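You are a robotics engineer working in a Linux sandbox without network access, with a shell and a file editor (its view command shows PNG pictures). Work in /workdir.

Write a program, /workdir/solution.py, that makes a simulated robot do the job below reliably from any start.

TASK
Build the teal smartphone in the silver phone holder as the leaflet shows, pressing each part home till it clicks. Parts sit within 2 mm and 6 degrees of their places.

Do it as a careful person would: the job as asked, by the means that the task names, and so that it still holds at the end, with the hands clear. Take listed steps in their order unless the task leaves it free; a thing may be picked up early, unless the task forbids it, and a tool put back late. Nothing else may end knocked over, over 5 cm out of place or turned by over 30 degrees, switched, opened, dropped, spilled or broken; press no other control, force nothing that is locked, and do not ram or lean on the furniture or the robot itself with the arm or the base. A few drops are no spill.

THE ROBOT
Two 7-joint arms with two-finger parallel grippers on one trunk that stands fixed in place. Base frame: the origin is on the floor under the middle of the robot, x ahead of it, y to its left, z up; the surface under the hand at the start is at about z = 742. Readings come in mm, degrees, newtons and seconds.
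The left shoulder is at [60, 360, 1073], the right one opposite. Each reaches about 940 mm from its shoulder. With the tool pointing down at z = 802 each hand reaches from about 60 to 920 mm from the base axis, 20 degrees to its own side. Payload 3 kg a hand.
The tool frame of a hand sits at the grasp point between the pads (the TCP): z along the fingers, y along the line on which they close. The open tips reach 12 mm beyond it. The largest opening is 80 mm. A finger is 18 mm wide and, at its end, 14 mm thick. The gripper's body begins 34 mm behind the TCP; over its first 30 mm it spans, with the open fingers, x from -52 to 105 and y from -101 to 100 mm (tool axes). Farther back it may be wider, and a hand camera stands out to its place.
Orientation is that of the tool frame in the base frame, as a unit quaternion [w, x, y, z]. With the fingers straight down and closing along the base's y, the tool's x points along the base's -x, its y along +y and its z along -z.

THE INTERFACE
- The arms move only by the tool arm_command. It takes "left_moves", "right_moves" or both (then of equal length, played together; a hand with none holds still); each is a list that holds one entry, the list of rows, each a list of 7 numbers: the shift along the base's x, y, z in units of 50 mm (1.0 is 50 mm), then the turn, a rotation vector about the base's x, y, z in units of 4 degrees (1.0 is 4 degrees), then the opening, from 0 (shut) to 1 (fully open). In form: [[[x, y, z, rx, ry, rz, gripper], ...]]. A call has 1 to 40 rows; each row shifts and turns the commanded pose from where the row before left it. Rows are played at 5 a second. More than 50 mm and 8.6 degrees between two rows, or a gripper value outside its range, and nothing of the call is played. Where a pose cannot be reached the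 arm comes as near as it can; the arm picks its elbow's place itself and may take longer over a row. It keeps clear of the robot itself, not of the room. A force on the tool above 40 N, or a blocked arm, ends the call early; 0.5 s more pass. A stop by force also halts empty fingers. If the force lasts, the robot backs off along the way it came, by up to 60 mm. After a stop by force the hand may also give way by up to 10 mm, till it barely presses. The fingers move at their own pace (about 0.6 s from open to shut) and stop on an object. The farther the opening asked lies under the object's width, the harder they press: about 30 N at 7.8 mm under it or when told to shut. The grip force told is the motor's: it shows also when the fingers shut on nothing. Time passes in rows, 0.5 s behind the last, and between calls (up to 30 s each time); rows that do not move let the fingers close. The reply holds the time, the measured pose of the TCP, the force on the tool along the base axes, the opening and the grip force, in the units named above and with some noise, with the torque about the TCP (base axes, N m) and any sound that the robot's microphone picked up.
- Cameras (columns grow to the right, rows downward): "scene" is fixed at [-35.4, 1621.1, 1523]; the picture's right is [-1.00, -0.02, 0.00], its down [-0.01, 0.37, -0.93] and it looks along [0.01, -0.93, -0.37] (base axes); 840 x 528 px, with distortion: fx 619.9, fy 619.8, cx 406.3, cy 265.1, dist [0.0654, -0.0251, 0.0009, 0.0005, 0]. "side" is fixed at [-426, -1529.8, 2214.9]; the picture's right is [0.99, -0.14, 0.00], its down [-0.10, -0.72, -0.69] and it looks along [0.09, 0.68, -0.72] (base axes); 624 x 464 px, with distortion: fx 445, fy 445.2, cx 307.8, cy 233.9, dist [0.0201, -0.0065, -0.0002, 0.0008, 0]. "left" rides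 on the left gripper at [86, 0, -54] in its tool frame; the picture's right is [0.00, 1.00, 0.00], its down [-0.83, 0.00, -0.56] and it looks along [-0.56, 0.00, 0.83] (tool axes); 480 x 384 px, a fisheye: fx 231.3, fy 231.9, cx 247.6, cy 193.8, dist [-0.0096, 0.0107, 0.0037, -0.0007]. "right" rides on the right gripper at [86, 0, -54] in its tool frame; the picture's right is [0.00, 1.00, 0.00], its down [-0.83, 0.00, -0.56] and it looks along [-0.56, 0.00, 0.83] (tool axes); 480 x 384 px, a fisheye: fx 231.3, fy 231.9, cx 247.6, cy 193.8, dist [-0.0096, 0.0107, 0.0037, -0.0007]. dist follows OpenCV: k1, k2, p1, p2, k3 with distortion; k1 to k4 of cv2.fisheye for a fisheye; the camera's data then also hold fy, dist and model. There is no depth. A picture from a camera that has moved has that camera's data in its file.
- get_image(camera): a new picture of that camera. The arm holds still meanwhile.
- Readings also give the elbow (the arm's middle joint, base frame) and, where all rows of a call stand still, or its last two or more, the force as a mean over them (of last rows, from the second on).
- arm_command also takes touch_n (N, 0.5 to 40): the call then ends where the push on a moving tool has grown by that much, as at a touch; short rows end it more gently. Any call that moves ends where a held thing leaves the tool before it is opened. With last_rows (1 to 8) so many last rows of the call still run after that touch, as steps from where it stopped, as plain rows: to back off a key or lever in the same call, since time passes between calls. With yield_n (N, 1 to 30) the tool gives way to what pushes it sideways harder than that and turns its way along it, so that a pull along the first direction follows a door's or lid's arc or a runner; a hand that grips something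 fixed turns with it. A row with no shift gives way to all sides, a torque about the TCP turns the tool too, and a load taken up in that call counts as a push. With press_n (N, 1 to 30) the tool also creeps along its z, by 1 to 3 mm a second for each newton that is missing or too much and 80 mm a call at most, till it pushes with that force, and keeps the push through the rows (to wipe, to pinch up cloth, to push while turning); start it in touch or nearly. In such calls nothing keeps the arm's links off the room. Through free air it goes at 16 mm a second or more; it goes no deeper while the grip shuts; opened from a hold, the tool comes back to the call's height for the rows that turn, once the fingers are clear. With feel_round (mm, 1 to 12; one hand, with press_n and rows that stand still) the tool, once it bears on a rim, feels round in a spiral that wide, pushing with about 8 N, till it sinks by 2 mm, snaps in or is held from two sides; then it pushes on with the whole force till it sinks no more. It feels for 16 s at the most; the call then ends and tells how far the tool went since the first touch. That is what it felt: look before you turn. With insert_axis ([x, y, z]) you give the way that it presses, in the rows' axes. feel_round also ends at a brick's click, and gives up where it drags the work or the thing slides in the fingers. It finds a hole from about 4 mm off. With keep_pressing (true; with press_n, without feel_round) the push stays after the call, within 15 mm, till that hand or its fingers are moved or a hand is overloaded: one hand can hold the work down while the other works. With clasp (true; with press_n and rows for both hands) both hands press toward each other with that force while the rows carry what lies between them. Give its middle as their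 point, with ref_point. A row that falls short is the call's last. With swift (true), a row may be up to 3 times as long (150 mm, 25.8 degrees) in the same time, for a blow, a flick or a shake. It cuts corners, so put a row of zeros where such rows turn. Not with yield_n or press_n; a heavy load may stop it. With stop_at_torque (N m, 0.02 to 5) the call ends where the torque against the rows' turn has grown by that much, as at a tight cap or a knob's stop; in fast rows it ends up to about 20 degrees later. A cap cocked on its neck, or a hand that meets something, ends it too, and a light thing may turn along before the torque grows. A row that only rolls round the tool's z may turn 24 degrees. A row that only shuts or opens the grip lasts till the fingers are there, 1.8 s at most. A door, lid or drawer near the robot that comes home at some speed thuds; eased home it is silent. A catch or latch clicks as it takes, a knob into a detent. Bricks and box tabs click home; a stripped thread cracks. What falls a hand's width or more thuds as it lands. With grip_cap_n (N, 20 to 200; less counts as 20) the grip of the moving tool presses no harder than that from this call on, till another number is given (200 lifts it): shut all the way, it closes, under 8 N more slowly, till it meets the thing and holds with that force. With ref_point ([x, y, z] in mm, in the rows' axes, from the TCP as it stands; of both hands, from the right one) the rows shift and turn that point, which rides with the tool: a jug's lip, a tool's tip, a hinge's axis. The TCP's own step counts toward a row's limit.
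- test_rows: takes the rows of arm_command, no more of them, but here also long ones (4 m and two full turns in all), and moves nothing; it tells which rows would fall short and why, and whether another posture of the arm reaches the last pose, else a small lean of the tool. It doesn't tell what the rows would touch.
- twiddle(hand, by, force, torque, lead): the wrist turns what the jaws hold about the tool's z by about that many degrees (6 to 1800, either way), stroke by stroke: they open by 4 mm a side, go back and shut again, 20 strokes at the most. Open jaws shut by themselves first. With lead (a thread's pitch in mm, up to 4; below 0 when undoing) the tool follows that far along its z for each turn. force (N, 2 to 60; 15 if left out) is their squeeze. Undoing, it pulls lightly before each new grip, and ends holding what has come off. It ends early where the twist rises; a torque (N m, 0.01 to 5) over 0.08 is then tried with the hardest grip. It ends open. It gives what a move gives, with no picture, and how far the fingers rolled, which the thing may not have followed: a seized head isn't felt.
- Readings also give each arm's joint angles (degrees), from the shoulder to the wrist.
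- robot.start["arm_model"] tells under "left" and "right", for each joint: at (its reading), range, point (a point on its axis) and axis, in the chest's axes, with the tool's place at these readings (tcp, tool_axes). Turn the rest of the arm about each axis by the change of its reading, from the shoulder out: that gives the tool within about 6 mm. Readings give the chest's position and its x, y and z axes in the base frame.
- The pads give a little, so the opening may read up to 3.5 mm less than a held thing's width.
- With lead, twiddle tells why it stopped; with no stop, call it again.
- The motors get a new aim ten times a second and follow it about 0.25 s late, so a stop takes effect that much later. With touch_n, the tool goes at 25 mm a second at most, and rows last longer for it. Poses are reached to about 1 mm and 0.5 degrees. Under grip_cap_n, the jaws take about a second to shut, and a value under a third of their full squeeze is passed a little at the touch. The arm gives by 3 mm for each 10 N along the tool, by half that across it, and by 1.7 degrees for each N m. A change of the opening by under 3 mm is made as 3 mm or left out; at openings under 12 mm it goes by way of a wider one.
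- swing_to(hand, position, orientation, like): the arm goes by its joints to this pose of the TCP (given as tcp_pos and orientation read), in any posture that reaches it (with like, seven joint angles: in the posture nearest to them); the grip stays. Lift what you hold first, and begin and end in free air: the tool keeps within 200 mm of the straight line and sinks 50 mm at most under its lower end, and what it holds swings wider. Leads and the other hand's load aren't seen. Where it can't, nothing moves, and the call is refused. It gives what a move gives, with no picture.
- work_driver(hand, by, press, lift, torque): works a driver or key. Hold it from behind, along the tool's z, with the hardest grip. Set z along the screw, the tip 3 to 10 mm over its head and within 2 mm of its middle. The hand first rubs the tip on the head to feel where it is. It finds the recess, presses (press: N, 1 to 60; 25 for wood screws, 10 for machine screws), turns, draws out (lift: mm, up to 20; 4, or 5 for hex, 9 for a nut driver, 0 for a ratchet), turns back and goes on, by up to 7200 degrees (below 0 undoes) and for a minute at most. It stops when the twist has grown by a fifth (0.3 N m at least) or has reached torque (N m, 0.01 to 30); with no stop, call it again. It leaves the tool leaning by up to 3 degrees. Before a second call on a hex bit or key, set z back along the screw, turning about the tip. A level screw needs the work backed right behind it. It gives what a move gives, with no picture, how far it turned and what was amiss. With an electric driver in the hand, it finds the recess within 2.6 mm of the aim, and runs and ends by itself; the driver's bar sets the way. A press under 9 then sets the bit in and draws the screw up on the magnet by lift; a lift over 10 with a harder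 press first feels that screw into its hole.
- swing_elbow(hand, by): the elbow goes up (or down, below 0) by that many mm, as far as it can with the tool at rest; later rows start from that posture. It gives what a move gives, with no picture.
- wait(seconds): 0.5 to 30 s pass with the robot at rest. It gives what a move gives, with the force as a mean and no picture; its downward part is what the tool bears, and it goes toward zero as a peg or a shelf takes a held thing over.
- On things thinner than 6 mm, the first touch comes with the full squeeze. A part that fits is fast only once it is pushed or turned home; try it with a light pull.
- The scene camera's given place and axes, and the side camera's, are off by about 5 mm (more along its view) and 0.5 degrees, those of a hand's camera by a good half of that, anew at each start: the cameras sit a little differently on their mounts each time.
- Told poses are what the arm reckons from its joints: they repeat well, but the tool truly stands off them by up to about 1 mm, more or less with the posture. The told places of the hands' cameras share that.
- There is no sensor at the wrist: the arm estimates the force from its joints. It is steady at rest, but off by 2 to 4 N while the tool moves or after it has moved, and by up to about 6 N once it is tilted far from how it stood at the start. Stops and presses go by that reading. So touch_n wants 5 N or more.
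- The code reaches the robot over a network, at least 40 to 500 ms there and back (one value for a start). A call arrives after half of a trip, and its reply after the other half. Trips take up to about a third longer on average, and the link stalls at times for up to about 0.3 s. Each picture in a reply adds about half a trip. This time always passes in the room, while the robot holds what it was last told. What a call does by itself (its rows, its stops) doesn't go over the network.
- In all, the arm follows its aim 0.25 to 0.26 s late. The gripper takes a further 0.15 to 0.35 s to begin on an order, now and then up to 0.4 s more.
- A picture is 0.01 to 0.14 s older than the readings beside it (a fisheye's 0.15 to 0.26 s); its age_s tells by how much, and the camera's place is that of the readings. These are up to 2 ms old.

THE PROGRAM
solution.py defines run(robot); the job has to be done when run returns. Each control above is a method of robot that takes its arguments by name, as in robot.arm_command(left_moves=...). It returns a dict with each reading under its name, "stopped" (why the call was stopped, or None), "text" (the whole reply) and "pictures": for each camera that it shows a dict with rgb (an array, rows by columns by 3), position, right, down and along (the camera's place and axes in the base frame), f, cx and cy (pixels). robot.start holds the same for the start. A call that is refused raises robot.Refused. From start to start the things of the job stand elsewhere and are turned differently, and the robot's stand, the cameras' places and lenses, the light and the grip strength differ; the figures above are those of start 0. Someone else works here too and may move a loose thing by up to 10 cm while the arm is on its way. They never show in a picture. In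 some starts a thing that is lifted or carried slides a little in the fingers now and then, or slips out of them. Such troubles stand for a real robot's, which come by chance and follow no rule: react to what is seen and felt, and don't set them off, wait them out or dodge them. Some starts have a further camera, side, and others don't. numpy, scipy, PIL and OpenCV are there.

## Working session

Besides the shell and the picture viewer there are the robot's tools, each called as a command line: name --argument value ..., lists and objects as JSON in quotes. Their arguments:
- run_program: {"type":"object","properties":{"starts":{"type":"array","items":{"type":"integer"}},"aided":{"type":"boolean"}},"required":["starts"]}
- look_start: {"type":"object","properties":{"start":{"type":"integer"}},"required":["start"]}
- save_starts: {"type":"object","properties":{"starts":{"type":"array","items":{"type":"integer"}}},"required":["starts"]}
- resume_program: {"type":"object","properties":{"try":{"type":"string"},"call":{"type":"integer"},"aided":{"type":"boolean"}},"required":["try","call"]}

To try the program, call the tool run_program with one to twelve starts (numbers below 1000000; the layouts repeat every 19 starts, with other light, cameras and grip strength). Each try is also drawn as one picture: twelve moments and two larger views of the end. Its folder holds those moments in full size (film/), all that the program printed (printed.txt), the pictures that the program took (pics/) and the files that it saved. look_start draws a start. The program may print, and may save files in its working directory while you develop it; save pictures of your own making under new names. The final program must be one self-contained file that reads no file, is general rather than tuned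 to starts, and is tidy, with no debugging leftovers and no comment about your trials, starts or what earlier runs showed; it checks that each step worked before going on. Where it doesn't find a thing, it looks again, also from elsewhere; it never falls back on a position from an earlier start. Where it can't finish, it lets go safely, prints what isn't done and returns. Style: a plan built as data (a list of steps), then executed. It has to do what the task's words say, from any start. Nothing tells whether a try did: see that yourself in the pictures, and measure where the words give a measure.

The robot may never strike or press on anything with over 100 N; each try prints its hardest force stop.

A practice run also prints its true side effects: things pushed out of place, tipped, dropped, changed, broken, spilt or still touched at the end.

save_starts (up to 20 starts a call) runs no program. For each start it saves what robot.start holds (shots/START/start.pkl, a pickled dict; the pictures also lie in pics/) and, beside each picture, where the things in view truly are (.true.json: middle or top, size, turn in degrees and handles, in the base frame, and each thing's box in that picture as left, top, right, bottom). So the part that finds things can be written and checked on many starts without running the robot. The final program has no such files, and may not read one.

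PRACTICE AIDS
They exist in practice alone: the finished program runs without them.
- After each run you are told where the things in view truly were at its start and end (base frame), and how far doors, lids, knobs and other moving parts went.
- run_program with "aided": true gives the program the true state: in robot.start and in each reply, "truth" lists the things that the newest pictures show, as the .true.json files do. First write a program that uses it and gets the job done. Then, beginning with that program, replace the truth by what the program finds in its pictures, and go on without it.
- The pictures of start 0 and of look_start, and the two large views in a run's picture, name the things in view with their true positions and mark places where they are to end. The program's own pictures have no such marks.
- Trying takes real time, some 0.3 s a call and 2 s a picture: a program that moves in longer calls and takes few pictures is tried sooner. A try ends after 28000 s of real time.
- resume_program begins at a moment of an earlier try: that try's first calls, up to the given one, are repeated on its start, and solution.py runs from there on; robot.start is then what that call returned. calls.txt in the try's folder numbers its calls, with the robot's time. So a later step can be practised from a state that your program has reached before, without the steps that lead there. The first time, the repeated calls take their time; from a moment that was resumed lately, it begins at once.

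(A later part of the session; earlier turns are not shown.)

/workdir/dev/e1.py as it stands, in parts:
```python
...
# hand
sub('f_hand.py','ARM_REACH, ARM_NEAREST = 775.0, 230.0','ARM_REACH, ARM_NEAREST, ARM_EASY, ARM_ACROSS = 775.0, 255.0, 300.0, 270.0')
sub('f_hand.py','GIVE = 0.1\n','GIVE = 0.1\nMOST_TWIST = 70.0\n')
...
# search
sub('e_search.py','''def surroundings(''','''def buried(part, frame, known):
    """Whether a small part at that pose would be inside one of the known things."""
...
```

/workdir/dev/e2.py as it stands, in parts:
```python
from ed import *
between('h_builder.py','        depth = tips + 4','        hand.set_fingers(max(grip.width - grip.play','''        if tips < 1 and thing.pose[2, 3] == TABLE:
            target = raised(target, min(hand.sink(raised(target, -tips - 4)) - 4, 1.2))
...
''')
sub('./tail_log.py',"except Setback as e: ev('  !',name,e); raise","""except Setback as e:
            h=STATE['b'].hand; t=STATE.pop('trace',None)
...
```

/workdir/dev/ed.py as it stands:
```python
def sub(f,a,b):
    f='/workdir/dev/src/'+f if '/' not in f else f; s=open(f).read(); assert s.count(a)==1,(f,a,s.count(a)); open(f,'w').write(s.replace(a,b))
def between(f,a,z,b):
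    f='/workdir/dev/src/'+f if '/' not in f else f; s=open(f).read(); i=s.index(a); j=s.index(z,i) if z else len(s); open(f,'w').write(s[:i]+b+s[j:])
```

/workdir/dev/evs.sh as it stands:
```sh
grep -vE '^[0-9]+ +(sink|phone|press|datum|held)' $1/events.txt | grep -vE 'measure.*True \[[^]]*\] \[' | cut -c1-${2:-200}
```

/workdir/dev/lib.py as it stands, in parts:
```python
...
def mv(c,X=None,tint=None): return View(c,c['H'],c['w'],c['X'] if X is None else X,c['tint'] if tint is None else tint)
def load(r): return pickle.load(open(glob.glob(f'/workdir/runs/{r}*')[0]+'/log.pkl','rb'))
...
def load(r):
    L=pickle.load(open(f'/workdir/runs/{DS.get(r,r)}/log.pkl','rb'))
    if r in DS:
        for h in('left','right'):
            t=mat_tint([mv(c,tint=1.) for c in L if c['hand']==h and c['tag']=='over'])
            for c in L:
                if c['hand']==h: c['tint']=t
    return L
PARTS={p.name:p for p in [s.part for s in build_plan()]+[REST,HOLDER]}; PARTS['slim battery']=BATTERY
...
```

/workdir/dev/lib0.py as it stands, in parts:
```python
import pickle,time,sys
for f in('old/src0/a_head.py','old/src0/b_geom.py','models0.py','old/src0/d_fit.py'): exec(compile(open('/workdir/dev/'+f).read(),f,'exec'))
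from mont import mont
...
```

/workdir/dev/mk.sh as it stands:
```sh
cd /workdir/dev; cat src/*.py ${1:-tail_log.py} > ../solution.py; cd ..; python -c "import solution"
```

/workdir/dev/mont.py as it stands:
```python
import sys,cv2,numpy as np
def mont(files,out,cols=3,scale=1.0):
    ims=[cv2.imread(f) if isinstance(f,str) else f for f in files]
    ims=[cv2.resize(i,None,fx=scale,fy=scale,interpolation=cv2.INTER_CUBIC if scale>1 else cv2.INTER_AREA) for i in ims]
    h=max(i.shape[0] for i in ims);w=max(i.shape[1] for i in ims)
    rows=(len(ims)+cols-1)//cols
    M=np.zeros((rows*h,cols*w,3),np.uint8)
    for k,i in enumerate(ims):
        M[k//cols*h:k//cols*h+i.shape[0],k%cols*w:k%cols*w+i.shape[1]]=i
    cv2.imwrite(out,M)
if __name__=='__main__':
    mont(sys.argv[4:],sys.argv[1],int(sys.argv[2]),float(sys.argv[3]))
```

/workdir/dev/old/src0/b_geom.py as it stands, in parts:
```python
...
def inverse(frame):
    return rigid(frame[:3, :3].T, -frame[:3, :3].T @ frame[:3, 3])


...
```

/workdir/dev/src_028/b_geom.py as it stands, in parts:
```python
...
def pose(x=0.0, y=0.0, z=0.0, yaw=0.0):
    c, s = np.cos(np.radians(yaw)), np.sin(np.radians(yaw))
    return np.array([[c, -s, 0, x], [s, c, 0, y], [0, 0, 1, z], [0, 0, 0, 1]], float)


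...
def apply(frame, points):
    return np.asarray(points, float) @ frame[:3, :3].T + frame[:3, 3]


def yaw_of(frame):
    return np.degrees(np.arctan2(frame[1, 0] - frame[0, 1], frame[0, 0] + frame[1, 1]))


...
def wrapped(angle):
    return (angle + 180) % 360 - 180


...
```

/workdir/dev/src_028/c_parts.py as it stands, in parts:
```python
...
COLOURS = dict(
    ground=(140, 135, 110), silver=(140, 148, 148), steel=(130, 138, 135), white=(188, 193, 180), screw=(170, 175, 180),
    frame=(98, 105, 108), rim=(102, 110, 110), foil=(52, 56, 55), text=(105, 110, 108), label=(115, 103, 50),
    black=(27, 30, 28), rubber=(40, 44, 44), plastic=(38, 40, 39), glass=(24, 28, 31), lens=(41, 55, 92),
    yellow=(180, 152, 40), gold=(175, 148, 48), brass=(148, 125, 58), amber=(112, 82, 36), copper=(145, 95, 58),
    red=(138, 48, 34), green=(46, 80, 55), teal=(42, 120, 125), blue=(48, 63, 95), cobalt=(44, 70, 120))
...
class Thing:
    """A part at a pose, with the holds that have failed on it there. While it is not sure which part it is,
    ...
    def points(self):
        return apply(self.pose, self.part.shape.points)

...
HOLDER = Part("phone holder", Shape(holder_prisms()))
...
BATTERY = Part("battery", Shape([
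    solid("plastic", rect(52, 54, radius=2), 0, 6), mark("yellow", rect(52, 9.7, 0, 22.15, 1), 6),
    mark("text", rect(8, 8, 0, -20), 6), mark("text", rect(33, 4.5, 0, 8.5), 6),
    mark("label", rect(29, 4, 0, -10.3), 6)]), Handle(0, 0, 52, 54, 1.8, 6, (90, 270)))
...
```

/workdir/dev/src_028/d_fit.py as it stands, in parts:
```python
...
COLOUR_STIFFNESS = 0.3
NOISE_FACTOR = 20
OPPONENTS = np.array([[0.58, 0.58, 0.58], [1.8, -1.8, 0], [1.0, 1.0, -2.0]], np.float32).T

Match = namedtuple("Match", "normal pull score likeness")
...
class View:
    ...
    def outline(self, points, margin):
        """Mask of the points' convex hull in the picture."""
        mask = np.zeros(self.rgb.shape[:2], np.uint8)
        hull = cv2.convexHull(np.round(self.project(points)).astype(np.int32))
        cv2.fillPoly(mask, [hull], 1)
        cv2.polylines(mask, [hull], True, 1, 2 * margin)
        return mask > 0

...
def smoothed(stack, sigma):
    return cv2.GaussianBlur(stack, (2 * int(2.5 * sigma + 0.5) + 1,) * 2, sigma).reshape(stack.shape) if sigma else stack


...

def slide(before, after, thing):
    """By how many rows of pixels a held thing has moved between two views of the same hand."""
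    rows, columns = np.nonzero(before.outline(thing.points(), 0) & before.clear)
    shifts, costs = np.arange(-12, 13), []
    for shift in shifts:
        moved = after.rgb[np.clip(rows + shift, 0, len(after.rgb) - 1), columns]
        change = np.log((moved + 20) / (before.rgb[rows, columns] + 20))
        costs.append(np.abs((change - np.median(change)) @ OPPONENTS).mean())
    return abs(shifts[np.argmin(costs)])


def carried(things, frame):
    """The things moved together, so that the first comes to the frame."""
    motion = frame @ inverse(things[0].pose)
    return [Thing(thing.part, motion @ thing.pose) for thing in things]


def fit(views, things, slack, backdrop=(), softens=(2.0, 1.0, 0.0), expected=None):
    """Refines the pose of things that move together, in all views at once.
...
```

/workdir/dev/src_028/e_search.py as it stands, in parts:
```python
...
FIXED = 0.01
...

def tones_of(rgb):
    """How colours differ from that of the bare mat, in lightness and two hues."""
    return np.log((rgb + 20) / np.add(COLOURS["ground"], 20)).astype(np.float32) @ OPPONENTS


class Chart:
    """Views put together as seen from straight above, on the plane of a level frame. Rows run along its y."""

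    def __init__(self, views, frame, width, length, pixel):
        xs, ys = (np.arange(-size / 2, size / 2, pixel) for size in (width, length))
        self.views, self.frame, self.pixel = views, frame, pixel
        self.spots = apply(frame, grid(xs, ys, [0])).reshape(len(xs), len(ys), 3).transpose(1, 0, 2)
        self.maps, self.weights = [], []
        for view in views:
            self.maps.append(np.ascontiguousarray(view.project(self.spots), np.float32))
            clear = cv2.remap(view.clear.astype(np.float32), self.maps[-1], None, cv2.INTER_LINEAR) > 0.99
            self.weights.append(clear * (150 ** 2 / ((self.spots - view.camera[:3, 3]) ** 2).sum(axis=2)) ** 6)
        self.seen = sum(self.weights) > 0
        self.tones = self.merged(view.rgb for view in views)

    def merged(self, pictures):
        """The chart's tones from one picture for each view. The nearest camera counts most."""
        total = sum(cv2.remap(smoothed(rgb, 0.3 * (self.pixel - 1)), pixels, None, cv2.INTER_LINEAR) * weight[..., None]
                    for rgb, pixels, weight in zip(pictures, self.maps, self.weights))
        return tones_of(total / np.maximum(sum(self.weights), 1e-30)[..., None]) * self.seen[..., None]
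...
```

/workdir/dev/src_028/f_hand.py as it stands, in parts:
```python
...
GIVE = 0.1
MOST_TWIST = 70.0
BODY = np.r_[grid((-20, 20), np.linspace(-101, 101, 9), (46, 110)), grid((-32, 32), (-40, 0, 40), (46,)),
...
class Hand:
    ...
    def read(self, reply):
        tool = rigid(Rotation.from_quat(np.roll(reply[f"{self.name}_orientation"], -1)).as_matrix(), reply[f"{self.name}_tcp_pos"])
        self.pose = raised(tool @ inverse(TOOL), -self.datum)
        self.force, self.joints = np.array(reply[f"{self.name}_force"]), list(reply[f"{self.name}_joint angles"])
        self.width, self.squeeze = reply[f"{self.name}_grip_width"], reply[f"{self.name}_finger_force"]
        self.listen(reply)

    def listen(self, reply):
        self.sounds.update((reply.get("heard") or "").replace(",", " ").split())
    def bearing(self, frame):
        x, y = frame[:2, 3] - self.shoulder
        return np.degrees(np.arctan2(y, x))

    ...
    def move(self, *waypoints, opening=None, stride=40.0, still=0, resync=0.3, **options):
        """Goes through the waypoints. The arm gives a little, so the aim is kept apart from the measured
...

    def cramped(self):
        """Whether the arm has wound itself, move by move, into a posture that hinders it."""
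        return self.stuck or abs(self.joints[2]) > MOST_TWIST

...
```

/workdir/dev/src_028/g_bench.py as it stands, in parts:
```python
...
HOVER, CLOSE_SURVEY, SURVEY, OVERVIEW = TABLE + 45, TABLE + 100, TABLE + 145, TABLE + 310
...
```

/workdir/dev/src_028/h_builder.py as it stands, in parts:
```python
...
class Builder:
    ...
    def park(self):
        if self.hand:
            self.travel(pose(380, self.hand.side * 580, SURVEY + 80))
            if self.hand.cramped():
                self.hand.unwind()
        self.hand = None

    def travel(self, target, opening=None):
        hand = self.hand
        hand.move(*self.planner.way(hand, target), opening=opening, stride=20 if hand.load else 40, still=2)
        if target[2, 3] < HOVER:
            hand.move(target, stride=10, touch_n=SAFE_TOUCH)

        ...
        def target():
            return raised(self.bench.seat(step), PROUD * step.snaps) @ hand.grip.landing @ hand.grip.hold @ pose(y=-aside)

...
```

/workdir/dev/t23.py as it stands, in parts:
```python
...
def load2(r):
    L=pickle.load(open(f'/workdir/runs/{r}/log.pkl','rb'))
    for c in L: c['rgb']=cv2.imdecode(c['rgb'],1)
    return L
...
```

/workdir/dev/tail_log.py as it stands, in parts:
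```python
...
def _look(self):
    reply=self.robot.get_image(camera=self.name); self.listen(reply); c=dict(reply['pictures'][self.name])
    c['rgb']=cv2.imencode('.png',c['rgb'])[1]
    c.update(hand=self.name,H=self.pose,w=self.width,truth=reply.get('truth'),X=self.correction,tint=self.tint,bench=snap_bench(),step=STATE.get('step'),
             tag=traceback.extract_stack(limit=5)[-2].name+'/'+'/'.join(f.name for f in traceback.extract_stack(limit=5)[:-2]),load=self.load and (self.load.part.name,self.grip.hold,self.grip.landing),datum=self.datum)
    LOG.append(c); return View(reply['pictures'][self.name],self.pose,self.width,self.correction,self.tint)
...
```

```bash
cd /workdir; sh dev/mk.sh; f=runs/030_start5/joints.txt; grep -c ELBOW $f; grep -c UNW $f; grep -c REFU $f; grep -B1 -A2 -E 'ELBOW|REFUSED|UNW' $f | cut -c1-190 | head -110
```

```text
13
0
0
l [379.7, 579.9, 967.0, 0.1] st 388 [-2.6, -23.5, -33.1, 154.3, -17.3, 47.1, -21.4] el [-5.0, 402.0, 1390.0] lat 71 t 15.7
ELBOW clock: 17.0 left_tcp_pos: [379.5, 579.9, 979.5] left_orientation: [0.0, -0.001, 1.0, 0.0] left_force: [1.6, 0.1, 0.0] left_torque: [-0.1, 0.05, -0.01]
l [379.5, 579.9, 967.0, 0.1] st 388 [-13.0, -21.5, -22.3, 154.6, -11.1, 46.0, -26.1] el [9.1, 380.0, 1395.1] lat 45 t 17.0
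l [379.5, 580.0, 967.1, 0.1] st 388 [-13.0, -21.5, -22.4, 154.6, -11.2, 46.0, -26.0] el [9.1, 380.0, 1395.1] lat 45 t 18.0
--
l [531.6, -182.5, 872.3, 40.9] st 719 [32.0, 44.3, 21.9, 83.9, -18.4, 55.3, 99.7] el [276.9, 187.9, 1245.9] lat 51 t 29.1
ELBOW clock: 30.4 left_tcp_pos: [531.6, -182.6, 884.9] left_orientation: [-0.001, -0.349, 0.937, 0.0] left_force: [0.6, 0.1, 0.2] left_torque: [-0.07, 0.05,
l [531.6, -182.6, 872.4, 40.9] st 719 [38.0, 42.9, 14.0, 84.2, -11.5, 54.3, 96.1] el [263.0, 176.1, 1250.0] lat 33 t 30.4
l [531.7, -182.5, 872.3, 40.9] st 719 [38.0, 42.9, 14.0, 84.2, -11.5, 54.3, 96.1] el [263.0, 176.1, 1250.0] lat 33 t 31.3
--
l [532.0, -181.5, 827.0, -38.8] st 718 [28.9, 49.5, 25.8, 83.8, -24.9, 52.2, 23.3] el [295.2, 189.0, 1222.0] lat 65 t 37.6
ELBOW clock: 38.8 left_tcp_pos: [532.0, -181.4, 839.6] left_orientation: [0.002, 0.332, 0.943, 0.0] left_force: [1.1, -1.6, 0.0] left_torque: [0.07, 0.07, -
l [532.0, -181.4, 827.1, -38.8] st 718 [33.0, 48.1, 20.2, 84.1, -19.5, 51.0, 20.6] el [284.8, 180.0, 1226.0] lat 51 t 38.8
l [532.0, -181.4, 827.0, -38.8] st 718 [33.0, 48.1, 20.2, 84.1, -19.5, 51.0, 20.6] el [284.8, 180.0, 1226.0] lat 51 t 39.8
--
l [531.7, -181.1, 827.0, -128.9] st 718 [22.7, 52.4, 34.4, 83.2, -33.5, 54.8, -62.7] el [311.1, 203.9, 1211.9] lat 87 t 44.1
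ELBOW clock: 45.5 left_tcp_pos: [531.3, -181.4, 840.0] left_orientation: [-0.001, 0.903, 0.431, 0.0] left_force: [0.6, 0.0, -0.4] left_torque: [-0.07, -0.07
l [531.3, -181.4, 827.5, -129.0] st 718 [33.4, 48.0, 19.9, 84.1, -18.8, 51.3, -70.0] el [284.1, 179.0, 1226.9] lat 50 t 45.5
l [531.3, -181.4, 827.1, -129.0] st 718 [33.4, 48.0, 19.9, 84.1, -19.0, 51.3, -69.9] el [284.1, 179.0, 1226.9] lat 50 t 46.5
--
l [531.6, -180.9, 827.1, 141.1] st 718 [22.4, 52.7, 35.0, 83.0, -33.9, 55.3, -152.5] el [311.9, 205.0, 1211.0] lat 88 t 50.8
ELBOW clock: 52.1 left_tcp_pos: [531.6, -180.8, 839.7] left_orientation: [-0.001, 0.943, -0.333, -0.001] left_force: [0.3, 0.1, -0.9] left_torque: [0.0, -0.
l [531.6, -180.8, 827.2, 141.1] st 718 [33.1, 48.1, 20.2, 84.0, -19.3, 51.5, -159.7] el [285.1, 179.1, 1226.0] lat 51 t 52.1
l [531.6, -180.8, 827.0, 141.1] st 718 [33.1, 48.2, 20.2, 84.0, -19.4, 51.5, -159.6] el [285.1, 179.1, 1226.0] lat 51 t 53.1
--
l [531.7, -182.0, 872.0, 140.6] st 719 [32.2, 44.3, 21.7, 83.8, -18.4, 55.5, -160.6] el [276.9, 187.0, 1246.0] lat 50 t 55.5
ELBOW clock: 56.8 left_tcp_pos: [532.0, -181.5, 884.3] left_orientation: [-0.001, 0.941, -0.337, -0.001] left_force: [1.4, -1.3, -0.1] left_torque: [0.04, 0
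l [532.0, -181.5, 871.8, 140.6] st 719 [42.3, 42.3, 8.5, 84.3, -7.1, 54.0, -166.6] el [254.0, 167.0, 1252.0] lat 19 t 56.8
l [532.0, -181.6, 871.6, 140.6] st 719 [42.3, 42.3, 8.5, 84.3, -7.2, 54.0, -166.6] el [254.0, 167.0, 1252.0] lat 19 t 57.8
--
r [530.2, -179.1, 827.3, 11.0] st 504 [-21.5, 22.2, 39.7, 135.3, -28.4, 30.6, 30.1] el [244.9, -375.9, 1342.0] lat -81 t 76.8
ELBOW clock: 78.1 left_tcp_pos: [380.3, 579.7, 979.4] left_orientation: [0.0, -0.001, 1.0, -0.002] left_force: [0.6, 0.0, -0.3] left_torque: [-0.15, 0.03, -
r [530.1, -179.2, 827.2, 11.0] st 504 [-13.4, 20.0, 32.2, 135.8, -21.9, 29.1, 25.6] el [239.1, -358.0, 1346.0] lat -62 t 78.1
r [530.2, -179.3, 827.3, 11.0] st 504 [-13.4, 19.9, 32.2, 135.8, -22.0, 29.1, 25.7] el [239.1, -358.0, 1346.0] lat -62 t 79.0
--
r [530.4, -179.8, 827.1, 101.0] st 504 [-28.5, 25.0, 46.3, 134.7, -35.2, 32.5, -55.2] el [251.1, -396.0, 1335.0] lat -102 t 83.5
ELBOW clock: 85.0 left_tcp_pos: [380.2, 580.0, 979.4] left_orientation: [0.0, -0.001, 1.0, -0.002] left_force: [0.8, -0.1, -0.6] left_torque: [-0.12, 0.01, 
r [530.6, -179.8, 827.4, 100.9] st 504 [-3.1, 18.1, 22.5, 136.2, -14.6, 27.9, -69.7] el [232.0, -337.9, 1349.9] lat -41 t 85.0
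r [530.6, -179.8, 827.4, 101.0] st 504 [-3.1, 18.1, 22.5, 136.2, -14.7, 28.0, -69.5] el [232.0, -337.9, 1349.9] lat -41 t 86.0
--
r [530.2, -179.9, 827.2, -169.3] st 504 [-19.9, 21.6, 38.2, 135.5, -27.3, 30.1, -150.4] el [243.1, -372.2, 1343.0] lat -77 t 90.4
ELBOW clock: 91.7 left_tcp_pos: [380.1, 580.0, 979.4] left_orientation: [0.0, -0.001, 1.0, -0.002] left_force: [0.9, -0.8, -0.3] left_torque: [-0.01, 0.01, 
r [530.2, -179.4, 827.1, -169.3] st 504 [-8.4, 18.9, 27.5, 136.1, -18.6, 28.3, -156.5] el [235.0, -348.0, 1348.0] lat -52 t 91.7
r [530.2, -179.5, 827.0, -169.3] st 504 [-8.4, 18.9, 27.5, 136.0, -18.6, 28.4, -156.4] el [236.0, -348.0, 1348.0] lat -52 t 92.7
--
r [690.1, -179.7, 887.4, 0.0] st 655 [-10.5, 33.7, 29.7, 102.1, -21.0, 49.7, 28.8] el [298.9, -363.3, 1296.2] lat -69 t 124.3
ELBOW clock: 125.6 left_tcp_pos: [380.2, 579.9, 979.4] left_orientation: [0.0, -0.001, 1.0, -0.002] left_force: [1.1, -0.1, 0.3] left_torque: [-0.08, 0.01, 
r [690.1, -179.3, 887.4, 0.0] st 655 [-3.5, 31.8, 21.7, 102.5, -14.9, 48.5, 25.1] el [292.8, -344.1, 1301.1] lat -49 t 125.6
r [690.1, -179.6, 887.3, 0.0] st 655 [-3.5, 31.8, 21.7, 102.5, -14.9, 48.5, 25.2] el [292.8, -344.1, 1301.1] lat -49 t 126.5
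--
l [416.1, -49.4, 797.5, -123.7] st 542 [16.5, 29.6, 30.2, 127.0, -30.0, 30.1, -53.8] el [257.0, 257.9, 1312.0] lat 82 t 159.6
ELBOW clock: 160.9 left_tcp_pos: [415.6, -49.4, 809.1] left_orientation: [0.001, 0.882, 0.472, 0.002] left_force: [1.1, 0.6, -0.6] left_torque: [-0.14, 0.17
l [415.7, -49.4, 796.6, -123.7] st 542 [25.4, 27.5, 21.8, 127.7, -21.5, 28.1, -59.6] el [239.9, 241.0, 1318.0] lat 58 t 160.9
l [415.8, -49.2, 796.6, -123.7] st 542 [25.4, 27.5, 21.7, 127.7, -21.6, 28.1, -59.5] el [239.9, 241.0, 1318.0] lat 58 t 161.8
--
r [393.1, 41.3, 797.0, 95.4] st 520 [24.2, 25.3, 23.6, 132.0, -22.9, 25.9, -28.9] el [232.0, -246.2, 1325.9] lat -60 t 204.9
ELBOW clock: 206.3 left_tcp_pos: [378.7, 580.3, 979.6] left_orientation: [0.001, 0.001, 1.0, 0.0] left_force: [1.1, -1.4, -0.7] left_torque: [0.06, -0.03, -
r [392.5, 40.9, 796.9, 95.4] st 521 [40.9, 23.2, 8.5, 132.6, -8.0, 24.6, -39.5] el [203.0, -220.0, 1331.1] lat -21 t 206.3
r [392.8, 40.8, 796.9, 95.5] st 521 [40.9, 23.2, 8.5, 132.6, -8.1, 24.6, -39.4] el [203.0, -220.0, 1331.1] lat -21 t 207.3
--
r [592.3, -180.4, 797.4, -26.3] st 562 [40.6, 29.5, -20.8, 123.5, 20.3, 30.3, 31.0] el [247.9, -237.1, 1310.0] lat 56 t 278.6
ELBOW clock: 279.9 left_tcp_pos: [378.8, 579.8, 979.5] left_orientation: [0.001, 0.001, 1.0, 0.0] left_force: [1.6, -0.8, -0.4] left_torque: [0.07, 0.05, -0
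r [592.7, -180.9, 797.2, -26.3] st 562 [28.2, 27.9, -9.0, 123.9, 8.6, 28.8, 39.0] el [259.9, -268.3, 1314.1] lat 23 t 279.9
r [592.6, -180.5, 797.1, -26.3] st 563 [28.2, 27.9, -9.0, 124.0, 8.7, 28.8, 38.9] el [259.9, -268.3, 1314.1] lat 23 t 280.9
```

```bash
cd /workdir; f=runs/030_start5/joints.txt; python - <<'E'
import re,numpy as np
J=[];
for l in open('/workdir/runs/030_start5/joints.txt'):
    m=re.match(r'([lr]) \[.*?\] st (\d+) (\[.*?\]) el .* lat (-?\d+)',l)
    if m: J.append((int(m[2]),*eval(m[3]),int(m[4])))
J=np.array(J); print(J.min(0),J.max(0)); print(J[np.abs(J[:,3])>40])
E
```

```text
[ 300.   -40.3  -30.2  -33.1   81.8  -35.2    6.6 -166.6 -102. ] [726.   58.3  52.7  46.3 172.8  20.3  62.4 102.1  88. ]
[[ 504.   -28.5   25.    46.3  134.7  -35.2   32.5  -55.2 -102. ]
 [ 384.    -9.7  -11.3   40.4  158.6   14.4   30.8   17.6   43. ]]
```

```bash
cd /workdir/dev; cat > e3.py <<'E'
from ed import *
sub('f_hand.py','MOST_TWIST = 70.0','ELBOW_DRIFT, MOST_TWIST = 60.0, 70.0')
sub('f_hand.py','''        self.listen(reply)

    def listen''','''        self.elbow = np.array(reply[f"{self.name}_elbow"])
        self.listen(reply)

    def listen''')
sub('f_hand.py','''    def cramped(self):
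        """Whether the arm has wound itself, move by move, into a posture that hinders it."""
''','''    def raise_elbow(self):
        """Each move lets the elbow drift sideways a little, and the hand's readings hold best with it on top."""
        drift = apply(inverse(pose(*self.shoulder, 0, self.bearing(self.pose))), self.elbow)[1]
        if abs(drift) > ELBOW_DRIFT:
            with contextlib.suppress(self.robot.Refused):
                self.read(self.robot.swing_elbow(hand=self.name, by=200))

    def cramped(self):
        """Whether the arm has got into a posture that hinders it."""
''')
sub('h_builder.py','''            self.travel(pose(380, self.hand.side * 580, SURVEY + 80))
            if self.hand.cramped():
''','''            cramped = self.hand.cramped()
            self.travel(pose(380, self.hand.side * 580, SURVEY + 80))
            if cramped or self.hand.cramped():
''')
sub('h_builder.py','''still=2)
        if target[2, 3] < HOVER:''','''still=2)
        hand.raise_elbow()
        if target[2, 3] < HOVER:''')
sub('./tail_log.py',"datum=self.datum)","datum=self.datum,joints=self.joints)")
E
python e3.py; ls ../runs | tr '\n' ' '; cat > t32.py <<'E'
from t23 import *
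out=[]
for r in sys.argv[1:]:
    L=load2(r)
    for i in range(2,len(L)-1):
        c,d=L[i],L[i+1]
        if not(c['tag'].startswith('lay') and d['tag'].startswith('lay') and not L[i-1]['tag'].startswith('lay')): continue
        name,hold,landing=c['load']; tr=[]
        for e in (c,d):
            held=e['H']@inverse(hold); ts=[t for t in e['truth'] or [] if t['name'].endswith(name)]
            t=min(ts,key=lambda t:np.hypot(*(t['centre'][:2]-held[:2,3]))) if ts else None
            tr.append(t and np.r_[(inverse(e['H'])@np.r_[t['centre'],1])[:3],wrapped(t['yaw']-yaw_of(e['H'])),t['tilt']])
        out.append(dict(run=r,i=i,name=name,hold=hold,c=c,d=d,tr=None if tr[0] is None or tr[1] is None else tr[1]-tr[0]))
pickle.dump(out,open('/workdir/dev/pairs.pkl','wb')); print(len(out))
E
python t32.py $(cd ../runs; ls -d 021_* 028_*)
```

```text
015_start2 015_start6 016_start1 016_start11 016_start12 016_start14 016_start15 016_start17 016_start3 016_start5 016_start8 016_start9 017_start0 017_start3 018_start14 018_start2 018_start5 018_start8 019_start2 020_start2 021_start1 021_start10 021_start13 021_start16 021_start18 021_start4 021_start7 021_start9 022_start1 022_start10 022_start7 023_start1 024_start1 025_start10 025_start4 025_start5 025_start7 026_start4 027_start4 028_start0 028_start1 028_start13 028_start16 028_start18 028_start3 028_start4 028_start5 029_start5 030_start5 282
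```

```bash
cd /workdir/dev; cat > t33.py <<'E'
from lib import *
PARTS['battery']=BATTERY
P=pickle.load(open('pairs.pkl','rb'))
def things(b,part): return [Thing(HOLDER,b['holder'])]+[Thing(PARTS[n],T) for n,T in b['built']]+[Thing(PARTS[n],T) for n,T,m in b['loose'] if not PARTS[n].small and PARTS[n] is not part]
for p in P:
    c,d=p['c'],p['d']; part=PARTS[p['name']]; a,b=mv(c),mv(d)
    taken=Thing(part,c['H']@inverse(p['hold']))
    seen=fit([a],[taken],(1.5,1.5,FIXED,FIXED,FIXED,FIXED),things(c['bench'],part),(1.0,0.0)).pose
    p['seen']=seen; s=slide(a,b,Thing(part,seen)); p['s']=s
    if s>1 or p['tr'] is None or np.abs(p['tr'][:3]).max()>1.3: print(p['run'],p['i'],p['name'],'slide',s,'true',None if p['tr'] is None else p['tr'].round(1))
pickle.dump(P,open('pairs.pkl','wb'))
E
python t33.py
```

```text
021_start1 39 charging board slide 0 true [ 0.1  1.4 -0.   0.3  0. ]
021_start1 85 zoom camera slide 0 true [   0.3    2.    -0.  -359.8    1. ]
021_start1 97 vibration unit slide 0 true [ 0.4  1.  -1.5  0.3  0. ]
021_start1 105 headphone port slide 1 true [-0.8  1.4 -0.3 -0.7  1. ]
021_start13 33 phone frame slide 0 true [ 1.5  1.8 -0.2 -0.4  0. ]
021_start13 39 charging board slide 0 true [-2.2  1.3  0.3 -0.5  1. ]
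021_start13 61 radio shield slide 1 true [-0.5 -0.9 -1.3  0.1  0. ]
021_start13 67 processor shield slide 0 true [-0.1 -1.8 -0.7  0.   0. ]
021_start16 173 back cover slide 1 true [-0.4 -1.7 -0.1  0.8  0. ]
021_start9 69 wide camera slide 0 true [ -1.3   0.7  -0.3 359.5   1. ]
021_start9 81 zoom camera slide 0 true [   1.    -0.5    1.3 -359.3    0. ]
021_start9 119 lens cap slide 0 true [ -44.6 -160.6  -43.    -8.6    0. ]
028_start0 69 wide camera slide 0 true [-0.8 -1.4  0.3  0.7  0. ]
028_start0 94 loudspeaker slide 0 true [ 1.5  0.7 -0.5 -0.3  0. ]
028_start0 100 vibration unit slide 2 true [-0.8 -0.4 -1.3  0.4  0. ]
028_start0 158 fingerprint reader slide 6 true [-0.4  0.5  0.4  0.3  0. ]
028_start1 77 wide camera slide 0 true [ 0.2  1.4  0.6 -0.   0. ]
028_start13 33 phone frame slide 0 true [ 1.5  1.5 -0.5 -0.5  0. ]
028_start13 57 radio shield slide 0 true [ 1.4  0.7 -0.5  0.1  1. ]
028_start13 75 main camera slide 2 true [-0.6 -0.2 -0.8  0.2 -1. ]
028_start13 81 zoom camera slide 2 true [-0.1  0.9 -1.1  0.1  0. ]
028_start13 111 back cover slide 3 true [-2.2  0.5 -1.6  0.2  0. ]
028_start13 121 lens cap slide 0 true [ 128.9 -135.1  -45.3 -134.2    0. ]
028_start13 139 fingerprint reader slide 2 true [-0.3 -0.7 -0.   0.1  0. ]
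028_start16 137 fingerprint reader slide 6 true [ 0.1 -0.2  0.  -0.2  0. ]
028_start18 138 lens cap slide 11 true [ 0.2 -0.4 -0.   0.   0. ]
028_start18 154 fingerprint reader slide 12 true [-0.4  0.  -0.7 -0.7 -1. ]
028_start18 158 fingerprint reader slide 11 true [ 0.4 -0.4  0.   0.  -1. ]
028_start3 51 earpiece slide 8 true [ 0.1  0.7 -0.3 -0.5  0. ]
028_start3 125 lens cap slide 0 true [  90.4 -149.4  -43.7  326.8   -5. ]
028_start3 145 fingerprint reader slide 6 true [-0.5 -0.  -0.   0.1  1. ]
028_start3 149 fingerprint reader slide 12 true [-0.5  0.2 -0.8  0.2  0. ]
028_start3 153 fingerprint reader slide 12 true [-0.2 -0.5  0.5  0.6  0. ]
028_start3 157 fingerprint reader slide 12 true [-0.   0.  -0.3 -0.4  0. ]
028_start5 43 charging board slide 2 true [ 0.9  1.  -2.1 -0.4  0. ]
028_start5 81 main camera slide 0 true [-0.6 -0.9  1.4  0.4  0. ]
028_start5 99 vibration unit slide 1 true [  -0.8   -0.6   -1.5 -359.6    0. ]
028_start5 117 back cover slide 3 true [-0.4 -0.4 -0.1  0.5  0. ]
028_start5 121 back cover slide 2 true [-0.2  1.2  0.1  0.   0. ]
```

```bash
cd /workdir/dev; cat > t34.py <<'E'
from lib import *
PARTS['battery']=BATTERY
P=pickle.load(open('pairs.pkl','rb'))
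def edges(view,eps,sig):
    t=tones_of(smoothed(view.rgb,sig))
    g=np.stack([np.gradient(t,axis=0),np.gradient(t,axis=1)],axis=-1)
    return g/np.sqrt((g**2).sum(axis=(2,3),keepdims=True)+eps**2)
def curve(a,b,thing,eps,sig,margin,mode):
    rows,cols=np.nonzero(a.outline(thing.points(),margin)&a.clear)
    A,Bb=edges(a,eps,sig)[rows,cols],edges(b,eps,sig); out=[]
    for s in range(-12,13):
        m=Bb[np.clip(rows+s,0,383),cols]
        d=(A*m).sum(axis=(1,2))
        out.append(d.sum()/np.sqrt((A**2).sum()*(m**2).sum()) if mode==0 else (d**2).sum()/np.sqrt(((A**2).sum(axis=(1,2))**2).sum()*((m**2).sum(axis=(1,2))**2).sum()))
    return np.array(out)
for eps,sig,margin,mode in [(0.05,1.,0,0),(0.15,1.,0,0),(0.05,1.,0,1),(0.02,1.,0,0)]:
    print('==',eps,sig,margin,mode); worst=[]
    for p in P:
        a,b=mv(p['c']),mv(p['d']); cv=curve(a,b,Thing(PARTS[p['name']],p['seen']),eps,sig,margin,mode)
        s=cv.argmax()-12; far=np.abs(np.arange(-12,13)-s)>3
        worst.append((round(cv.max()-cv[far].max(),2),p['name']))
        if abs(s)>1: print('  ',p['run'],p['i'],p['name'],s,'old',p['s'],'peak %.2f zero %.2f'%(cv.max(),cv[12]),p['tr'].round(1)[:3])
    print(sorted(worst)[:10])
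E
time python t34.py
```

```text
== 0.05 1.0 0 0
   021_start16 173 back cover -2 old 1 peak 0.35 zero 0.31 [-0.4 -1.7 -0.1]
   021_start4 57 radio shield 9 old 0 peak 0.33 zero -0.02 [ 0.7  0.3 -0.3]
   028_start0 57 radio shield 9 old 0 peak 0.18 zero 0.02 [-0.2  0.3 -0.2]
   028_start0 100 vibration unit -2 old 2 peak 0.49 zero 0.21 [-0.8 -0.4 -1.3]
   028_start1 63 radio shield 8 old 0 peak 0.37 zero 0.29 [0.2 0.4 0.5]
   028_start13 75 main camera -2 old 2 peak 0.73 zero 0.47 [-0.6 -0.2 -0.8]
   028_start13 81 zoom camera -2 old 2 peak 0.79 zero 0.54 [-0.1  0.9 -1.1]
   028_start13 111 back cover -2 old 3 peak 0.51 zero 0.47 [-2.2  0.5 -1.6]
   028_start18 62 earpiece -2 old 1 peak 0.61 zero 0.40 [ 0.3 -0.4 -0.6]
   028_start18 158 fingerprint reader 11 old 11 peak 0.37 zero 0.37 [ 0.4 -0.4  0. ]
   028_start3 51 earpiece -4 old 8 peak 0.17 zero -0.02 [ 0.1  0.7 -0.3]
   028_start4 57 radio shield 9 old 0 peak 0.34 zero -0.05 [0.5 0.9 0.5]
   028_start5 43 charging board -2 old 2 peak 0.79 zero 0.49 [ 0.9  1.  -2.1]
   028_start5 61 radio shield 8 old 0 peak 0.45 zero 0.23 [0.  0.  0.7]
[(np.float32(0.0), 'fingerprint reader'), (np.float32(0.01), 'radio shield'), (np.float32(0.01), 'vibration unit'), (np.float32(0.05), 'radio shield'), (np.float32(0.06), 'radio shield'), (np.float32(0.06), 'vibration unit'), (np.float32(0.07), 'earpiece'), (np.float32(0.08), 'back cover'), (np.float32(0.09), 'back cover'), (np.float32(0.09), 'back cover')]
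== 0.15 1.0 0 0
   021_start1 57 radio shield 8 old 0 peak 0.24 zero 0.19 [ 0.3 -0.5 -0.7]
   021_start16 173 back cover -2 old 1 peak 0.54 zero 0.44 [-0.4 -1.7 -0.1]
   021_start4 57 radio shield 9 old 0 peak 0.25 zero -0.21 [ 0.7  0.3 -0.3]
   028_start0 57 radio shield 9 old 0 peak 0.13 zero -0.18 [-0.2  0.3 -0.2]
   028_start0 100 vibration unit -2 old 2 peak 0.57 zero 0.22 [-0.8 -0.4 -1.3]
   028_start1 63 radio shield 8 old 0 peak 0.30 zero 0.19 [0.2 0.4 0.5]
   028_start13 75 main camera -2 old 2 peak 0.85 zero 0.50 [-0.6 -0.2 -0.8]
   028_start13 81 zoom camera -2 old 2 peak 0.87 zero 0.62 [-0.1  0.9 -1.1]
   028_start13 111 back cover -2 old 3 peak 0.63 zero 0.56 [-2.2  0.5 -1.6]
   028_start18 62 earpiece -2 old 1 peak 0.73 zero 0.46 [ 0.3 -0.4 -0.6]
   028_start3 51 earpiece -4 old 8 peak 0.18 zero -0.06 [ 0.1  0.7 -0.3]
   028_start4 57 radio shield 9 old 0 peak 0.25 zero -0.22 [0.5 0.9 0.5]
   028_start5 43 charging board -2 old 2 peak 0.82 zero 0.52 [ 0.9  1.  -2.1]
   028_start5 61 radio shield 8 old 0 peak 0.38 zero 0.11 [0.  0.  0.7]
[(np.float32(0.0), 'earpiece'), (np.float32(0.02), 'radio shield'), (np.float32(0.03), 'fingerprint reader'), (np.float32(0.05), 'radio shield'), (np.float32(0.05), 'radio shield'), (np.float32(0.06), 'vibration unit'), (np.float32(0.08), 'radio shield'), (np.float32(0.09), 'fingerprint reader'), (np.float32(0.1), 'fingerprint reader'), (np.float32(0.1), 'vibration unit')]
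== 0.05 1.0 0 1
   021_start1 57 radio shield -12 old 0 peak 0.42 zero 0.35 [ 0.3 -0.5 -0.7]
   021_start16 173 back cover -2 old 1 peak 0.51 zero 0.45 [-0.4 -1.7 -0.1]
   028_start0 100 vibration unit -2 old 2 peak 0.68 zero 0.54 [-0.8 -0.4 -1.3]
   028_start1 63 radio shield -5 old 0 peak 0.42 zero 0.37 [0.2 0.4 0.5]
   028_start13 75 main camera -2 old 2 peak 0.78 zero 0.64 [-0.6 -0.2 -0.8]
   028_start13 81 zoom camera -2 old 2 peak 0.79 zero 0.53 [-0.1  0.9 -1.1]
   028_start5 43 charging board -2 old 2 peak 0.74 zero 0.61 [ 0.9  1.  -2.1]
   028_start5 61 radio shield 8 old 0 peak 0.35 zero 0.35 [0.  0.  0.7]
[(np.float32(0.0), 'radio shield'), (np.float32(0.02), 'radio shield'), (np.float32(0.02), 'radio shield'), (np.float32(0.02), 'radio shield'), (np.float32(0.03), 'radio shield'), (np.float32(0.03), 'radio shield'), (np.float32(0.04), 'lens cap'), (np.float32(0.04), 'vibration unit'), (np.float32(0.06), 'fingerprint reader'), (np.float32(0.07), 'earpiece')]
== 0.02 1.0 0 0
   021_start10 99 vibration unit -9 old 0 peak 0.32 zero 0.31 [ 0.   0.3 -0.2]
   021_start16 60 earpiece -2 old 0 peak 0.66 zero 0.64 [1.1 0.9 0.6]
   021_start16 173 back cover -2 old 1 peak 0.25 zero 0.23 [-0.4 -1.7 -0.1]
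   021_start4 57 radio shield 9 old 0 peak 0.33 zero 0.06 [ 0.7  0.3 -0.3]
   028_start0 57 radio shield 9 old 0 peak 0.19 zero 0.11 [-0.2  0.3 -0.2]
   028_start0 100 vibration unit -2 old 2 peak 0.46 zero 0.23 [-0.8 -0.4 -1.3]
   028_start1 63 radio shield 8 old 0 peak 0.36 zero 0.33 [0.2 0.4 0.5]
   028_start13 75 main camera -2 old 2 peak 0.63 zero 0.43 [-0.6 -0.2 -0.8]
   028_start13 81 zoom camera -2 old 2 peak 0.73 zero 0.49 [-0.1  0.9 -1.1]
   028_start13 111 back cover -2 old 3 peak 0.40 zero 0.38 [-2.2  0.5 -1.6]
   028_start18 62 earpiece -2 old 1 peak 0.56 zero 0.40 [ 0.3 -0.4 -0.6]
   028_start18 158 fingerprint reader 11 old 11 peak 0.38 zero 0.36 [ 0.4 -0.4  0. ]
   028_start3 51 earpiece -4 old 8 peak 0.14 zero -0.02 [ 0.1  0.7 -0.3]
   028_start4 51 earpiece -2 old 1 peak 0.72 zero 0.67 [-0.1  0.5 -0.1]
   028_start4 57 radio shield 9 old 0 peak 0.35 zero 0.04 [0.5 0.9 0.5]
   028_start5 43 charging board -2 old 2 peak 0.76 zero 0.47 [ 0.9  1.  -2.1]
   028_start5 55 earpiece -2 old 0 peak 0.71 zero 0.61 [-0.1 -0.8  0.5]
   028_start5 61 radio shield 8 old 0 peak 0.42 zero 0.28 [0.  0.  0.7]
[(np.float32(0.02), 'fingerprint reader'), (np.float32(0.02), 'radio shield'), (np.float32(0.02), 'vibration unit'), (np.float32(0.03), 'back cover'), (np.float32(0.04), 'back cover'), (np.float32(0.05), 'back cover'), (np.float32(0.05), 'back cover'), (np.float32(0.05), 'radio shield'), (np.float32(0.06), 'back cover'), (np.float32(0.06), 'back cover')]
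real	2m30.886s
user	1m58.445s
sys	0m32.143s
```

```bash
cd /workdir/dev; cat > e4.py <<'E'
from ed import *
between('d_fit.py','def slide(before','def carried(','''def tones_of(rgb):
    """How colours differ from that of the bare mat, in lightness and two hues."""
    return np.log((rgb + 20) / np.add(COLOURS["ground"], 20)).astype(np.float32) @ OPPONENTS


def edges_of(rgb):
    slopes = np.dstack(np.gradient(tones_of(smoothed(rgb, 1.0)), axis=(0, 1)))
    return slopes / np.hypot(np.linalg.norm(slopes, axis=2, keepdims=True), FAINT_EDGE)


def slide(before, after, thing):
    """By how many rows of pixels a held thing has moved between two views of the same hand.
    The light on it changes on the way, so its colours and its edges both have to show the move."""
    rows, columns = np.nonzero(before.outline(thing.points(), 0) & before.clear)
    shifts = np.arange(-12, 13)
    moved = np.clip(rows + shifts[:, None], 0, len(after.rgb) - 1), columns
    change = np.log((after.rgb[moved] + 20) / (before.rgb[rows, columns] + 20))
    colour_misfit = np.abs((change - np.median(change, axis=(1, 2), keepdims=True)) @ OPPONENTS).mean(axis=(1, 2))
    old, new = edges_of(before.rgb)[rows, columns], edges_of(after.rgb)[moved]
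    edge_match = ((old * new).sum(axis=2) ** 2).sum(axis=1) / np.linalg.norm((new ** 2).sum(axis=2), axis=1)
    return np.abs(shifts[[colour_misfit.argmin(), edge_match.argmax()]]).min()


''')
between('e_search.py','def tones_of(rgb)','class Chart','')
sub('d_fit.py','NOISE_FACTOR = 20\n','NOISE_FACTOR = 20\nFAINT_EDGE = 0.05\n')
E
python e4.py; python t33.py | grep -v 'slide 0'; sh mk.sh; for s in 0 1 3 4 5 13 16 18; do echo "--- $s"; sh evs.sh ../runs/028_start$s 170 | grep -v '==' | grep -vE 'SEAT|pick|cal ' | tail -n +8; done
```

```text
021_start16 173 back cover slide 1 true [-0.4 -1.7 -0.1  0.8  0. ]
028_start0 100 vibration unit slide 2 true [-0.8 -0.4 -1.3  0.4  0. ]
028_start13 75 main camera slide 2 true [-0.6 -0.2 -0.8  0.2 -1. ]
028_start13 81 zoom camera slide 2 true [-0.1  0.9 -1.1  0.1  0. ]
028_start13 111 back cover slide 1 true [-2.2  0.5 -1.6  0.2  0. ]
028_start5 43 charging board slide 2 true [ 0.9  1.  -2.1 -0.4  0. ]
028_start5 99 vibration unit slide 1 true [  -0.8   -0.6   -1.5 -359.6    0. ]
--- 0
88   ! move the right hand was stopped: stopped in row 4 (right hand): the held thing left the tool; the commanded pose is ([466.7, -416.9, 786.8, -17.1, 0.4], 10.4, 13.3
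88   ! in lay
88   empty 10.4 0.0
92   gather [('loudsp', 467.0, -417.0, 1.34)]
102   slide 2
113   ! move the left hand was stopped: stopped in row 12 (left hand): the held thing left the tool; the commanded pose is  ([665.5, 91.7, 787.9, -6.4, 0.3], 41.8, 12.2, 
113   ! in lay
113   empty 0.0 15.0
117   seek battery [673.3, 117.6, 749.6, -90.1, 15.3] [([672.0, 116.0], 742.0, -91.0, 15)]
119   put down [610.5, 61.8, 786.9, -28.5, 0.3]
146   ! move the right hand was stopped: stopped in row 19 (right hand): the held thing left the tool; the commanded pose i ([678.5, -96.7, 786.7, 89.9, 0.1], 7.2, 10.4, 
146   ! in lay
146   empty 7.2 0.1
150   gather [('lens c', 781.0, -182.0, 1.3)]
160   slide 6
160   ! lay it slid in the fingers ([647.0, -79.6, 786.9, 45.3, 0.2], 13.7, 10.8, 26.1) 
160   put down [630.4, 20.4, 786.5, 78.6, 0.1]
--- 1
39   measure left chargi > charging board False [0.25, -25.21, 0.0] [431.3, -216.3, 742.8, -0.6, 0.0] ([371.0, -293.0], 742.0, -1.0, 0)
43   seek charging board [371.7, -292.8, 742.0, -0.7, 0.0] [([371.0, -293.0], 742.0, -1.0, 0)]
49   unwind right [-150.9, 43.1, 115.8, 151.6, -45.3, 59.7, -0.6] [-13.9, -21.3, -21.2, 154.6, -10.8, 45.8, -26.4]
59   slide 1
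69   put down [511.3, 29.8, 786.7, -4.2, 0.3]
107   put down [409.8, -229.8, 787.2, 20.5, 0.4]
125   unwind left [-151.4, 41.8, 116.4, 151.5, -44.5, 59.2, -1.2] [-23.9, -20.1, -10.9, 154.5, -6.1, 45.3, -29.5]
135   slide 1
--- 3
53   slide 8
53   ! lay it slid in the fingers ([593.6, -80.5, 787.4, -90.0, 0.3], 6.3, 9.0, 38.8) 
53   put down [530.7, 20.9, 786.2, -125.7, 0.3]
67   empty 11.8 0.0
67   ! grasp the fingers did not close on it squarely ([625.9, -11.4, 743.9, 20.2, 8.3], 28.8, 11.8, 26.0) 
69   put down [530.3, 39.6, 787.1, 40.2, 16.2]
95   gather [('finger', 628.0, -280.0, 1.15)]
111   unwind right [-149.1, 46.0, 114.3, 151.6, -48.3, 61.6, 1.4] [-13.5, -21.8, -22.0, 155.2, -11.5, 44.9, -26.4]
133   slide 1
143   measure right finger > radio shield False [-4.88, -5.37, 0.0] [639.2, -339.4, 741.6, 55.7, 0.0] 
147   slide 6
147   ! lay it slid in the fingers ([547.0, -79.9, 787.1, 45.0, 0.5], 13.7, 10.6, -6.2) 
147   put down [530.7, -180.2, 787.2, 111.2, 0.3]
151   slide 12
151   ! lay it slid in the fingers ([546.4, -79.0, 786.8, 44.6, 0.3], 13.6, 13.6, -5.8) 
151   put down [530.4, -179.9, 787.0, 110.9, 0.0]
155   slide 12
155   ! lay it slid in the fingers ([546.0, -79.8, 787.2, 44.8, 0.0], 13.4, 13.6, -3.7) 
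155   put down [531.0, -180.8, 787.3, 110.9, 0.2]
159   slide 12
159   ! lay it slid in the fingers ([546.5, -79.6, 787.4, 45.0, 0.3], 13.4, 13.4, -3.3) 
159   put down [531.0, -179.8, 786.8, 111.2, 0.2]
--- 4
53   slide 1
83   slide 1
93   put down [509.5, -200.8, 787.0, 19.2, 0.2]
105   unwind right [-149.8, 44.9, 114.9, 151.6, -47.2, 61.0, 1.0] [-14.5, -21.6, -20.7, 155.0, -11.0, 45.3, -26.0]
131   put down [390.2, -239.0, 786.6, 19.8, 0.3]
--- 5
33   unwind left [-148.5, 46.5, 114.0, 151.2, -48.3, 62.5, 1.8] [4.1, -25.7, -39.9, 154.2, -21.9, 48.1, -18.0]
35   put down [389.4, 40.1, 786.4, 140.7, 0.1]
45   slide 2
67   put down [389.3, -59.3, 787.1, 42.1, 0.0]
89   slide 1
101   slide 1
107   slide 1
119   slide 3
119   ! lay it slid in the fingers ([526.4, -239.1, 786.4, -0.6, 0.3], 59.1, 51.2, 106.7) 
119   put down [469.0, -40.7, 786.9, 38.3, 0.1]
123   slide 2
145   ! move the right hand was stopped: stopped in row 1 (right hand): the force on the tool passed its limit at 40 N (the ([562.2, -366.7, 744.9, 38.9, 0.5], 10.3, 10.8
145   ! in grasp
148   ! move the right hand was stopped: stopped in row 2 (right hand): the held thing left the tool; the commanded pose is ([563.5, -367.0, 762.7, 37.4, 0.3], 10.4, 10.8
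148   ! in lay
148   empty 10.4 0.0
152   gather [('finger', 564.0, -365.0, 1.36)]
154   ! move the right hand was stopped: stopped in row 2 (right hand): the force on the tool passed its limit at 40 N (the ([564.6, -367.3, 744.8, 38.8, 0.4], 10.7, 10.8
154   ! in grasp
156   empty 10.4 0.0
156   ! grasp the fingers did not close on it squarely ([566.5, -370.2, 744.7, 51.2, 0.1], 23.3, 10.4, 134.8) 
158   gather [('finger', 572.0, -374.0, 1.42)]
158   measure right finger > fingerprint reader False [0.0, -0.64, 0.0] [566.7, -369.9, 742.2, -10.2, 0.0] ([573.0, -374.0], 742.0, 150.0, 0)
160   ! move the right hand was stopped: stopped in row 1 (right hand): the force on the tool passed its limit at 40 N (the ([572.7, -373.7, 744.7, 39.9, 0.1], 10.1, 10.4
160   ! in grasp
162   ! move the right hand was stopped: stopped in row 1 (right hand): the force on the tool passed its limit at 40 N (the ([572.2, -373.6, 744.6, 40.7, 0.2], 10.8, 10.4
162   ! in grasp
166   slide 1
168   unwind right [-151.4, 42.0, 116.3, 151.6, -44.2, 59.2, -1.4] [-20.1, -20.5, -15.0, 154.5, -7.2, 45.8, -29.4]
--- 13
55   gather [('proces', 564.0, -62.0, 1.7)]
57   gather [('earpie', 444.0, -83.0, 0.74)]
61   unwind left [-148.7, 45.9, 114.0, 151.3, -48.0, 62.0, 1.3] [-12.3, -21.4, -23.0, 154.6, -11.7, 45.8, -26.1]
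77   slide 2
83   slide 2
89   slide 1
113   slide 3
113   ! lay it slid in the fingers ([525.5, 80.6, 786.9, -0.2, 0.2], 59.1, 51.1, -10.6) 
113   put down [509.6, 159.6, 787.0, -24.2, 0.0]
117   slide 1
129   slide 1
141   slide 2
--- 16
31   gather [('wide c', 533.0, -483.0, 1.41), ('lens c', 536.0, -390.0, 1.48), ('lens c', 594.0, -298.0, 0.85), ('headph', 563.0, -113.0, 1.22), ('lens c', 361.0, -209.0,
37   unwind left [-151.5, 41.9, 116.1, 151.6, -44.1, 58.7, -1.5] [3.8, -25.2, -39.9, 154.0, -21.3, 47.7, -18.8]
87   gather [('finger', 555.0, -290.0, 1.66)]
99   gather [('headph', 564.0, -109.0, 1.25)]
99   measure right headph > vibration unit False [0.41, 0.02, 0.0] [563.8, -109.4, 743.7, 113.1, 0.0] ([476.0, -190.0], 761.0, 90.0, 0)
139   slide 6
139   ! lay it slid in the fingers ([547.1, -178.7, 787.4, 45.8, 0.5], 13.7, 10.4, 6.8) 
139   put down [551.7, -78.9, 786.7, 119.9, 0.3]
--- 18
34   ! move the left hand was stopped: stopped in row 10 (left hand): the held thing left the tool; the commanded pose is  ([493.5, 16.1, 787.3, -115.9, 0.3], 7.5, None, 
34   ! in lay
34   empty 0.0 26.5
38   seek phone frame [490.5, 15.7, 751.3, 140.2, 7.8] [([489.0, 17.0], 741.0, 140.0, 8)]
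40   put down [470.3, 60.4, 786.8, -36.1, 0.4]
48   put down [490.8, 119.8, 786.3, -74.2, 0.3]
64   slide 1
68   gather [('radio ', 579.0, -198.0, 1.3)]
68   measure right radio  > radio shield False [-6.24, -6.47, 0.0] [645.5, -138.4, 740.7, 101.8, 0.0] ([577.0, -198.0], 742.0, 43.0, 0)
76   put down [510.1, 38.8, 787.6, 41.6, 0.4]
98   slide 1
118   unwind right [-149.3, 45.2, 114.7, 151.4, -47.5, 61.4, 1.4] [-14.4, -21.3, -20.7, 154.7, -11.0, 45.6, -25.9]
140   slide 11
140   ! lay it slid in the fingers ([576.0, -64.6, 786.7, 90.2, 0.1], 10.7, 10.7, 5.6) 
140   put down [490.5, 18.1, 786.4, 86.4, 0.3]
156   slide 12
156   ! lay it slid in the fingers ([547.1, -79.9, 787.5, 44.7, 0.2], 13.6, 11.0, -0.4) 
156   put down [530.5, -181.4, 786.0, 111.1, 0.1]
160   slide 11
160   ! lay it slid in the fingers ([546.9, -79.9, 786.7, 45.1, 0.2], 13.6, 13.6, 0.0) 
160   put down [531.0, -181.1, 786.4, 111.0, 0.3]
```

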